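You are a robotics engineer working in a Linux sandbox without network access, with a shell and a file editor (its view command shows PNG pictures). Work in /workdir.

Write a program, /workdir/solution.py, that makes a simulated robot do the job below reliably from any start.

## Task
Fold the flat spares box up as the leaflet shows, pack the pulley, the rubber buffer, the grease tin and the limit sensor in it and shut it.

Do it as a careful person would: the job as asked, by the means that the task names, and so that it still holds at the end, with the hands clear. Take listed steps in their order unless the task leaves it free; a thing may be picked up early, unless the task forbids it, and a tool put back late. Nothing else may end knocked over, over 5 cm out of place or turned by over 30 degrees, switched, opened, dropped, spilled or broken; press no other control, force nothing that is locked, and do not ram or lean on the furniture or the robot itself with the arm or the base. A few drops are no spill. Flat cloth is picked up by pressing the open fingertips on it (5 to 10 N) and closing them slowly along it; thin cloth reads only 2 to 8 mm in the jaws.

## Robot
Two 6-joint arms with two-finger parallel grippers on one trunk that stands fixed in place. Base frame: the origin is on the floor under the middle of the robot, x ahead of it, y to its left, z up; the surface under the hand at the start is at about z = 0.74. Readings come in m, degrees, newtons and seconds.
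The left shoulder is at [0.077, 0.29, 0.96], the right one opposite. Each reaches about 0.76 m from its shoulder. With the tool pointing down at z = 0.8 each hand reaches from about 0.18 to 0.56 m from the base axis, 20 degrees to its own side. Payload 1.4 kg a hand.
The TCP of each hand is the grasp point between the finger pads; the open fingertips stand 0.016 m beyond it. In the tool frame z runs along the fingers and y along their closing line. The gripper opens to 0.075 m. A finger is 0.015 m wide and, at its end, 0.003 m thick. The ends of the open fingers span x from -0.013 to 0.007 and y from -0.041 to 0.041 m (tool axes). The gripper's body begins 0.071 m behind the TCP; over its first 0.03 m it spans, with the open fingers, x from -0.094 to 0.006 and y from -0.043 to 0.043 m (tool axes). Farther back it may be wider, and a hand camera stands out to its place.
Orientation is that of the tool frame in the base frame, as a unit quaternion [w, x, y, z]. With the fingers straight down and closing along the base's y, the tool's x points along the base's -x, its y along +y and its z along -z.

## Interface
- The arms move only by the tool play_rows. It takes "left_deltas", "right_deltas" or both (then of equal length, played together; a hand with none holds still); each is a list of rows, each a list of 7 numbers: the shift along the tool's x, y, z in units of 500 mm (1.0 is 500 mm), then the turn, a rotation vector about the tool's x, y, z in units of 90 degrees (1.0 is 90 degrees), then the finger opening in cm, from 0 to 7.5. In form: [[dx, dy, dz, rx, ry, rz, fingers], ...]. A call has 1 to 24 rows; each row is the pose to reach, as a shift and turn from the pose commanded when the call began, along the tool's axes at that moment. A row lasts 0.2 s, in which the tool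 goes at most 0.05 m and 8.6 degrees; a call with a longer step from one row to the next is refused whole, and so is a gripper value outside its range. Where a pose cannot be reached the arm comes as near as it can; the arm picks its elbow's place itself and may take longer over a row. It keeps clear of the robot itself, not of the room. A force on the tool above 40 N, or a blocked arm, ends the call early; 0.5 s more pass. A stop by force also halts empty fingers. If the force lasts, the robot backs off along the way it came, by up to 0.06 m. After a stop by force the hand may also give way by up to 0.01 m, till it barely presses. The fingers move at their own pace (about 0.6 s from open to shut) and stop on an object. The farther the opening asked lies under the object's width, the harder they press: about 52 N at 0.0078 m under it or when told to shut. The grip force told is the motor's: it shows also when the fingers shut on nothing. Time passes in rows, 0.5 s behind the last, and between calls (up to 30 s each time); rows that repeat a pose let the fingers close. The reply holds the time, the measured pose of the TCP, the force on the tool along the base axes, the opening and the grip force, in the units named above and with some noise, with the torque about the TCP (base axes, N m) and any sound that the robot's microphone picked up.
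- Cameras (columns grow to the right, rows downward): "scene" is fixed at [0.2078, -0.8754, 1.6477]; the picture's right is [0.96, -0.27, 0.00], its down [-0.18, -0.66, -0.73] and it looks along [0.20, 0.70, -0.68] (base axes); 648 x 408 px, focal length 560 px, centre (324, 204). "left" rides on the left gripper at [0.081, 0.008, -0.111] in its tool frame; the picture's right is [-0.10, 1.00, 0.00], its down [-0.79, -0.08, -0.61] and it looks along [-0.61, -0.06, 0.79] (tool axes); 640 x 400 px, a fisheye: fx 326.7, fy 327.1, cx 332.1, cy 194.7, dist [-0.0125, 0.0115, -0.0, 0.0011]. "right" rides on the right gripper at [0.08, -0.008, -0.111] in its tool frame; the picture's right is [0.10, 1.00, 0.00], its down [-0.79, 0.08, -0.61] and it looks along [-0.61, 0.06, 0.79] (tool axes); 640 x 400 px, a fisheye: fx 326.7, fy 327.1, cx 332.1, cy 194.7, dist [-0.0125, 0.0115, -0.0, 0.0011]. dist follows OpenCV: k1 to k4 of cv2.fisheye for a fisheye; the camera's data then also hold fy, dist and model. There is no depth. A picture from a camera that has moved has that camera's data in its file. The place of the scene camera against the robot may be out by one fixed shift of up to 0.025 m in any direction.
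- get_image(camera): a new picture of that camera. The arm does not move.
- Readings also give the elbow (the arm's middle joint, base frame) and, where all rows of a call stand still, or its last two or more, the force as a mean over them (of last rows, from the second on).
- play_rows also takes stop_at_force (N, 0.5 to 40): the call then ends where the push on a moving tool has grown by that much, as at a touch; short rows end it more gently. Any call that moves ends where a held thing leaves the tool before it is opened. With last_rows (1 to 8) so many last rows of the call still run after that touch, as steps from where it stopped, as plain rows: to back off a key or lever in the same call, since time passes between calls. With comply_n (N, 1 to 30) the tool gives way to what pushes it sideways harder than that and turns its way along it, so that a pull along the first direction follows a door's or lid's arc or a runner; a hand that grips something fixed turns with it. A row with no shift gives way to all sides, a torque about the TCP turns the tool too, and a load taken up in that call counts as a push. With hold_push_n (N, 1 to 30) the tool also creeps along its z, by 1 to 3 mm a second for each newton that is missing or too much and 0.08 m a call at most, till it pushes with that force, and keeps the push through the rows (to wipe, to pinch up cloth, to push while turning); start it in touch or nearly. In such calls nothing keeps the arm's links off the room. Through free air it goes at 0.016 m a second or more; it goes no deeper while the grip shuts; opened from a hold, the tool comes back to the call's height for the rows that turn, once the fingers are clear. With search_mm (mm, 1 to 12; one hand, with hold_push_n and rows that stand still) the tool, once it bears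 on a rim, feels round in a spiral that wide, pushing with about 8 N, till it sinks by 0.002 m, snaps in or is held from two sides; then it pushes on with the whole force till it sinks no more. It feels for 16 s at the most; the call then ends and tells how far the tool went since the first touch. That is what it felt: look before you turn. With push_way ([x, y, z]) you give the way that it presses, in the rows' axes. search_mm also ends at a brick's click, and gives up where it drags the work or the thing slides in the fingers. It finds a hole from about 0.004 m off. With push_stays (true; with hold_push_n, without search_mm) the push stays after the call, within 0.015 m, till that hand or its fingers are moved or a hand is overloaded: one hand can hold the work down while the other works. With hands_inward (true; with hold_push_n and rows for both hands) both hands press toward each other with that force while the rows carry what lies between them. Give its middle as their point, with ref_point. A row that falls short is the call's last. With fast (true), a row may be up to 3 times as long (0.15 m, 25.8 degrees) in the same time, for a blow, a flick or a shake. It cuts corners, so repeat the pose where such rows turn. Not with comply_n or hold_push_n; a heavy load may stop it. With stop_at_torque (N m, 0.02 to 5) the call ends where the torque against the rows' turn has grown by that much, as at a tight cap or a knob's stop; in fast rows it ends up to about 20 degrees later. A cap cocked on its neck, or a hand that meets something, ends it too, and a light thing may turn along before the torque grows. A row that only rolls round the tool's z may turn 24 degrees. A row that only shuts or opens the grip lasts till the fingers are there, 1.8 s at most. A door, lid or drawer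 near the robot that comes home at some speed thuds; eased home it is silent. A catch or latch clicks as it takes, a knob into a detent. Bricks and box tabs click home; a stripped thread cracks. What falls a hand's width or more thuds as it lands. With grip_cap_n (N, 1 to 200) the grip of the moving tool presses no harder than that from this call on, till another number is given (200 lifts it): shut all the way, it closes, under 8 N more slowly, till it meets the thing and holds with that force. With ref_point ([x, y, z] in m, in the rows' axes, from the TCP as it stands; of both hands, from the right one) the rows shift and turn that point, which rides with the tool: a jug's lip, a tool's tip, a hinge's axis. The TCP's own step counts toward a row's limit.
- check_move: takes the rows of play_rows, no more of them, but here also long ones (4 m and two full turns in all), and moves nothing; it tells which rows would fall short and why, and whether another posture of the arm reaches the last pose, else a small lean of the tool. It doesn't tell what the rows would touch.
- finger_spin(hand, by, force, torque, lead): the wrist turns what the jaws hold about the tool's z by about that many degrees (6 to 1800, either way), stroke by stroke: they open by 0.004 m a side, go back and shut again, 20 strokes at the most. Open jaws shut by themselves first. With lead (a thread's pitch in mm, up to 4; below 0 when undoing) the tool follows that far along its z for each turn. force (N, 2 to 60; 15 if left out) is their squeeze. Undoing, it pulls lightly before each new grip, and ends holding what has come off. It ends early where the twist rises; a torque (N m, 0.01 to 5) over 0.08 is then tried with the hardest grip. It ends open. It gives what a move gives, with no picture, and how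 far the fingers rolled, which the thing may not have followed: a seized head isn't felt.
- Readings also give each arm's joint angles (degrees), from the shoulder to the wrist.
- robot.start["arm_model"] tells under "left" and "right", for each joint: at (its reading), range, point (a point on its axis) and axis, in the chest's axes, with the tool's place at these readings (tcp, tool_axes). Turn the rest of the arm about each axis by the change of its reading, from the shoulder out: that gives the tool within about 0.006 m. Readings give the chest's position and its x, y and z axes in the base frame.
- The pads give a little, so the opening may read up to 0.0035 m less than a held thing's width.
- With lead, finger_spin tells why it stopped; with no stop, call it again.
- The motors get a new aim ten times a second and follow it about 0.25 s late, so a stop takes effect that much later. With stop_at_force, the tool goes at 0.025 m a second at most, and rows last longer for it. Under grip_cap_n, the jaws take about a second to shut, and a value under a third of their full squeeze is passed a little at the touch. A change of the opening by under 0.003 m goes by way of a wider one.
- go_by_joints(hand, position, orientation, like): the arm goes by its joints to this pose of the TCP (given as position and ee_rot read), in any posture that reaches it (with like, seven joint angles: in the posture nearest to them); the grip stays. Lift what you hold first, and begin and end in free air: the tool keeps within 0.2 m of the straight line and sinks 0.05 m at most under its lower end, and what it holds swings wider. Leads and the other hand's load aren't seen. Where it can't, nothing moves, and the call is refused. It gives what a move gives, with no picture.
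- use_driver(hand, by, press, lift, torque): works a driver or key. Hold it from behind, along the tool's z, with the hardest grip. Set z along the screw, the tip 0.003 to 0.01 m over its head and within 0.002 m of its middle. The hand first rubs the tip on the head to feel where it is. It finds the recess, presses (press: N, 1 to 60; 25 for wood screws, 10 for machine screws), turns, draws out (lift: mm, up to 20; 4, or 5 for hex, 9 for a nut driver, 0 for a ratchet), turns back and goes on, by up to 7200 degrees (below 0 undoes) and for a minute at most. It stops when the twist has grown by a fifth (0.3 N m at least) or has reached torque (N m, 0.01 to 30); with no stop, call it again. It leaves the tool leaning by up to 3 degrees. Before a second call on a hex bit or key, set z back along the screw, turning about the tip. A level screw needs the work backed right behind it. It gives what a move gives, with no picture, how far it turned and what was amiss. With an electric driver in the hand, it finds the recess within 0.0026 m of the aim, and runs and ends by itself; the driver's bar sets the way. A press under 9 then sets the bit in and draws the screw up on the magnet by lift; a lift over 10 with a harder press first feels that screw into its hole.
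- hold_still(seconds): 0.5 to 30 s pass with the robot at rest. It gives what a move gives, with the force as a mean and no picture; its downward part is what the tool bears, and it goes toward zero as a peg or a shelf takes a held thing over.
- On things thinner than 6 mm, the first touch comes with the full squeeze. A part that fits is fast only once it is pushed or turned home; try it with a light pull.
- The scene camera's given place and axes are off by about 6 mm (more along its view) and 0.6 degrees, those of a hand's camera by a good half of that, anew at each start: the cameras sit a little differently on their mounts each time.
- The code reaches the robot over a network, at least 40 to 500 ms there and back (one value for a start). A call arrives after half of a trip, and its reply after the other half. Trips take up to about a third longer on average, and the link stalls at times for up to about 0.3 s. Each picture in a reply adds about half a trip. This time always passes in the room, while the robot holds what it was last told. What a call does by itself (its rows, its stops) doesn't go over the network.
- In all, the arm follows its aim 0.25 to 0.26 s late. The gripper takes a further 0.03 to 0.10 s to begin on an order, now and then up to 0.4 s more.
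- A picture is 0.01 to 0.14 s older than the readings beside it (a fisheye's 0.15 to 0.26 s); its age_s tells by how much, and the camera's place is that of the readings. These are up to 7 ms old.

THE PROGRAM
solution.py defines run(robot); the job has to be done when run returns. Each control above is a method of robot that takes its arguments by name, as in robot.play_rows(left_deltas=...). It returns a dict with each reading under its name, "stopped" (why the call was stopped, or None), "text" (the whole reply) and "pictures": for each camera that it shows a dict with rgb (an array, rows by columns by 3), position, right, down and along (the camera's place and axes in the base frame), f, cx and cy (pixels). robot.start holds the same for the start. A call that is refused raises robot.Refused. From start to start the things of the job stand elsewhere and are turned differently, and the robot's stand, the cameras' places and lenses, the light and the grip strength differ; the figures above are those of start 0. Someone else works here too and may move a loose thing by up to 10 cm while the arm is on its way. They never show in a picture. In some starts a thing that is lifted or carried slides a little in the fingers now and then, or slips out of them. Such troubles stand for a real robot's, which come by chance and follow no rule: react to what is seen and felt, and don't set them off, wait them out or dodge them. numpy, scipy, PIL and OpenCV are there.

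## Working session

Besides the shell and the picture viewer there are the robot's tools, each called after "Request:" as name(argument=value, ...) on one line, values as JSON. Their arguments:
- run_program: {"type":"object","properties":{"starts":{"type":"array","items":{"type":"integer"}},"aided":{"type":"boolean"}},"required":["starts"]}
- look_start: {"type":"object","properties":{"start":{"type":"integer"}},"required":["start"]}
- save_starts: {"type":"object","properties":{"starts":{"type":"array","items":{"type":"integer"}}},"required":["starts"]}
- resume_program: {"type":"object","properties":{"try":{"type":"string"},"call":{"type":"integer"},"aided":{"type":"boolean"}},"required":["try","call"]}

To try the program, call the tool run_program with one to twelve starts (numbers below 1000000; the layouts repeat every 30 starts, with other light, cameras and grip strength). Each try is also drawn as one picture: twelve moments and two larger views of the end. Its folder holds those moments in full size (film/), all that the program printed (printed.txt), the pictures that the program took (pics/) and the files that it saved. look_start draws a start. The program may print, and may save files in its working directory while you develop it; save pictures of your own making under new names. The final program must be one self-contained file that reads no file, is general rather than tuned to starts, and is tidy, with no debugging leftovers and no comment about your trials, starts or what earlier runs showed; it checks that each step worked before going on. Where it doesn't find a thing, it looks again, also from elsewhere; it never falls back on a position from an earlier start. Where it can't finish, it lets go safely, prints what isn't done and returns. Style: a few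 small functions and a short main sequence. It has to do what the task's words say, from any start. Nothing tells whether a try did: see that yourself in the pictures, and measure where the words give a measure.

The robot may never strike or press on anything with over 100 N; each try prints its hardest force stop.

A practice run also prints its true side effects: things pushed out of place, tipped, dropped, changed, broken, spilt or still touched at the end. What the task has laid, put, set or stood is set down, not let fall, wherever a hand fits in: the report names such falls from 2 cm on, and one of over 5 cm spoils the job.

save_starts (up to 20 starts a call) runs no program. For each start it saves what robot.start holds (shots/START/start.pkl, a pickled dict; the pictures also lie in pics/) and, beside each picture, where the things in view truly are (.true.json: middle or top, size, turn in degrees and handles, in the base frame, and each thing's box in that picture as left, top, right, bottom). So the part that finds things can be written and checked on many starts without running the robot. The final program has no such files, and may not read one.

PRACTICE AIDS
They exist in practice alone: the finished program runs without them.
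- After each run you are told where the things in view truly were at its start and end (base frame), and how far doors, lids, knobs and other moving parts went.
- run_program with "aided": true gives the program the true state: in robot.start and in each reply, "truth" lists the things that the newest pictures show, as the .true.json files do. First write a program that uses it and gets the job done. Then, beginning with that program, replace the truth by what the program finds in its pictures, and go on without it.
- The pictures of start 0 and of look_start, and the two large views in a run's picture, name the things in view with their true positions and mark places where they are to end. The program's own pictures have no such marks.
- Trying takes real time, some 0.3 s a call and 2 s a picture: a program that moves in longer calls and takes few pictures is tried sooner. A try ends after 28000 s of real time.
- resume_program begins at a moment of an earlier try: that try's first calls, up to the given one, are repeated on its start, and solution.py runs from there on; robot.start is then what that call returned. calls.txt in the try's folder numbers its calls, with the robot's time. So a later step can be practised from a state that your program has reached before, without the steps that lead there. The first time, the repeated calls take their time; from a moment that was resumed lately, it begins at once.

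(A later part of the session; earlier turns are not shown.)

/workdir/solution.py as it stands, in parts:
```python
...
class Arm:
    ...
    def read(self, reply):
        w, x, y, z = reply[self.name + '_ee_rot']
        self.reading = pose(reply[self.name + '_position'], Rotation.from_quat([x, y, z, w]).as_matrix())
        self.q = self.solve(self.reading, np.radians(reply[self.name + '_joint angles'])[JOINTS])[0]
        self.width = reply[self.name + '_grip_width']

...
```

View /workdir/v/b.png

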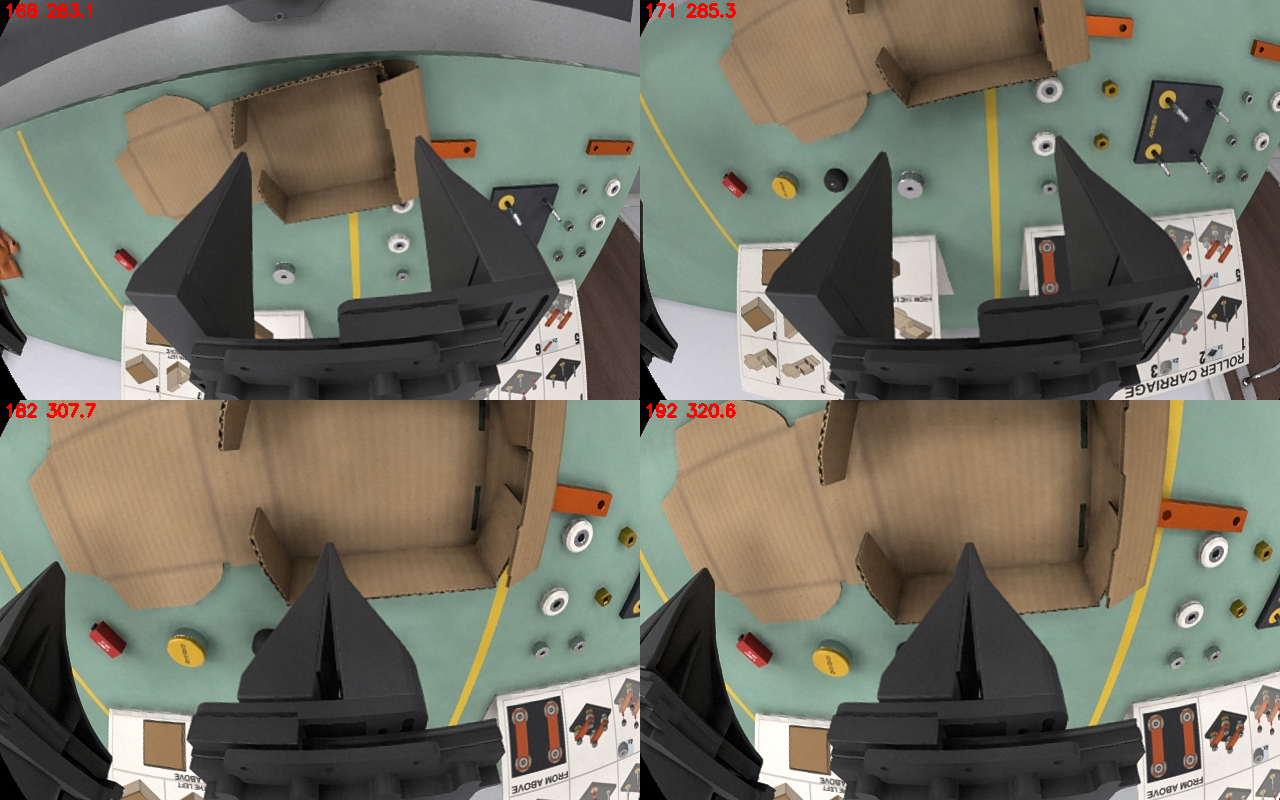

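```bash
cd /workdir && ls -l solution.py && python3 -c "import ast;ast.parse(open('solution.py').read());print('parses')" && wc -l solution.py && grep -nE "truth|open\(|pickle|imwrite|np\.save|np\.load" solution.py | head
```

```text
-rw-r--r-- 1 agent agent 75132 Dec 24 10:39 solution.py
parses
1600 solution.py
```

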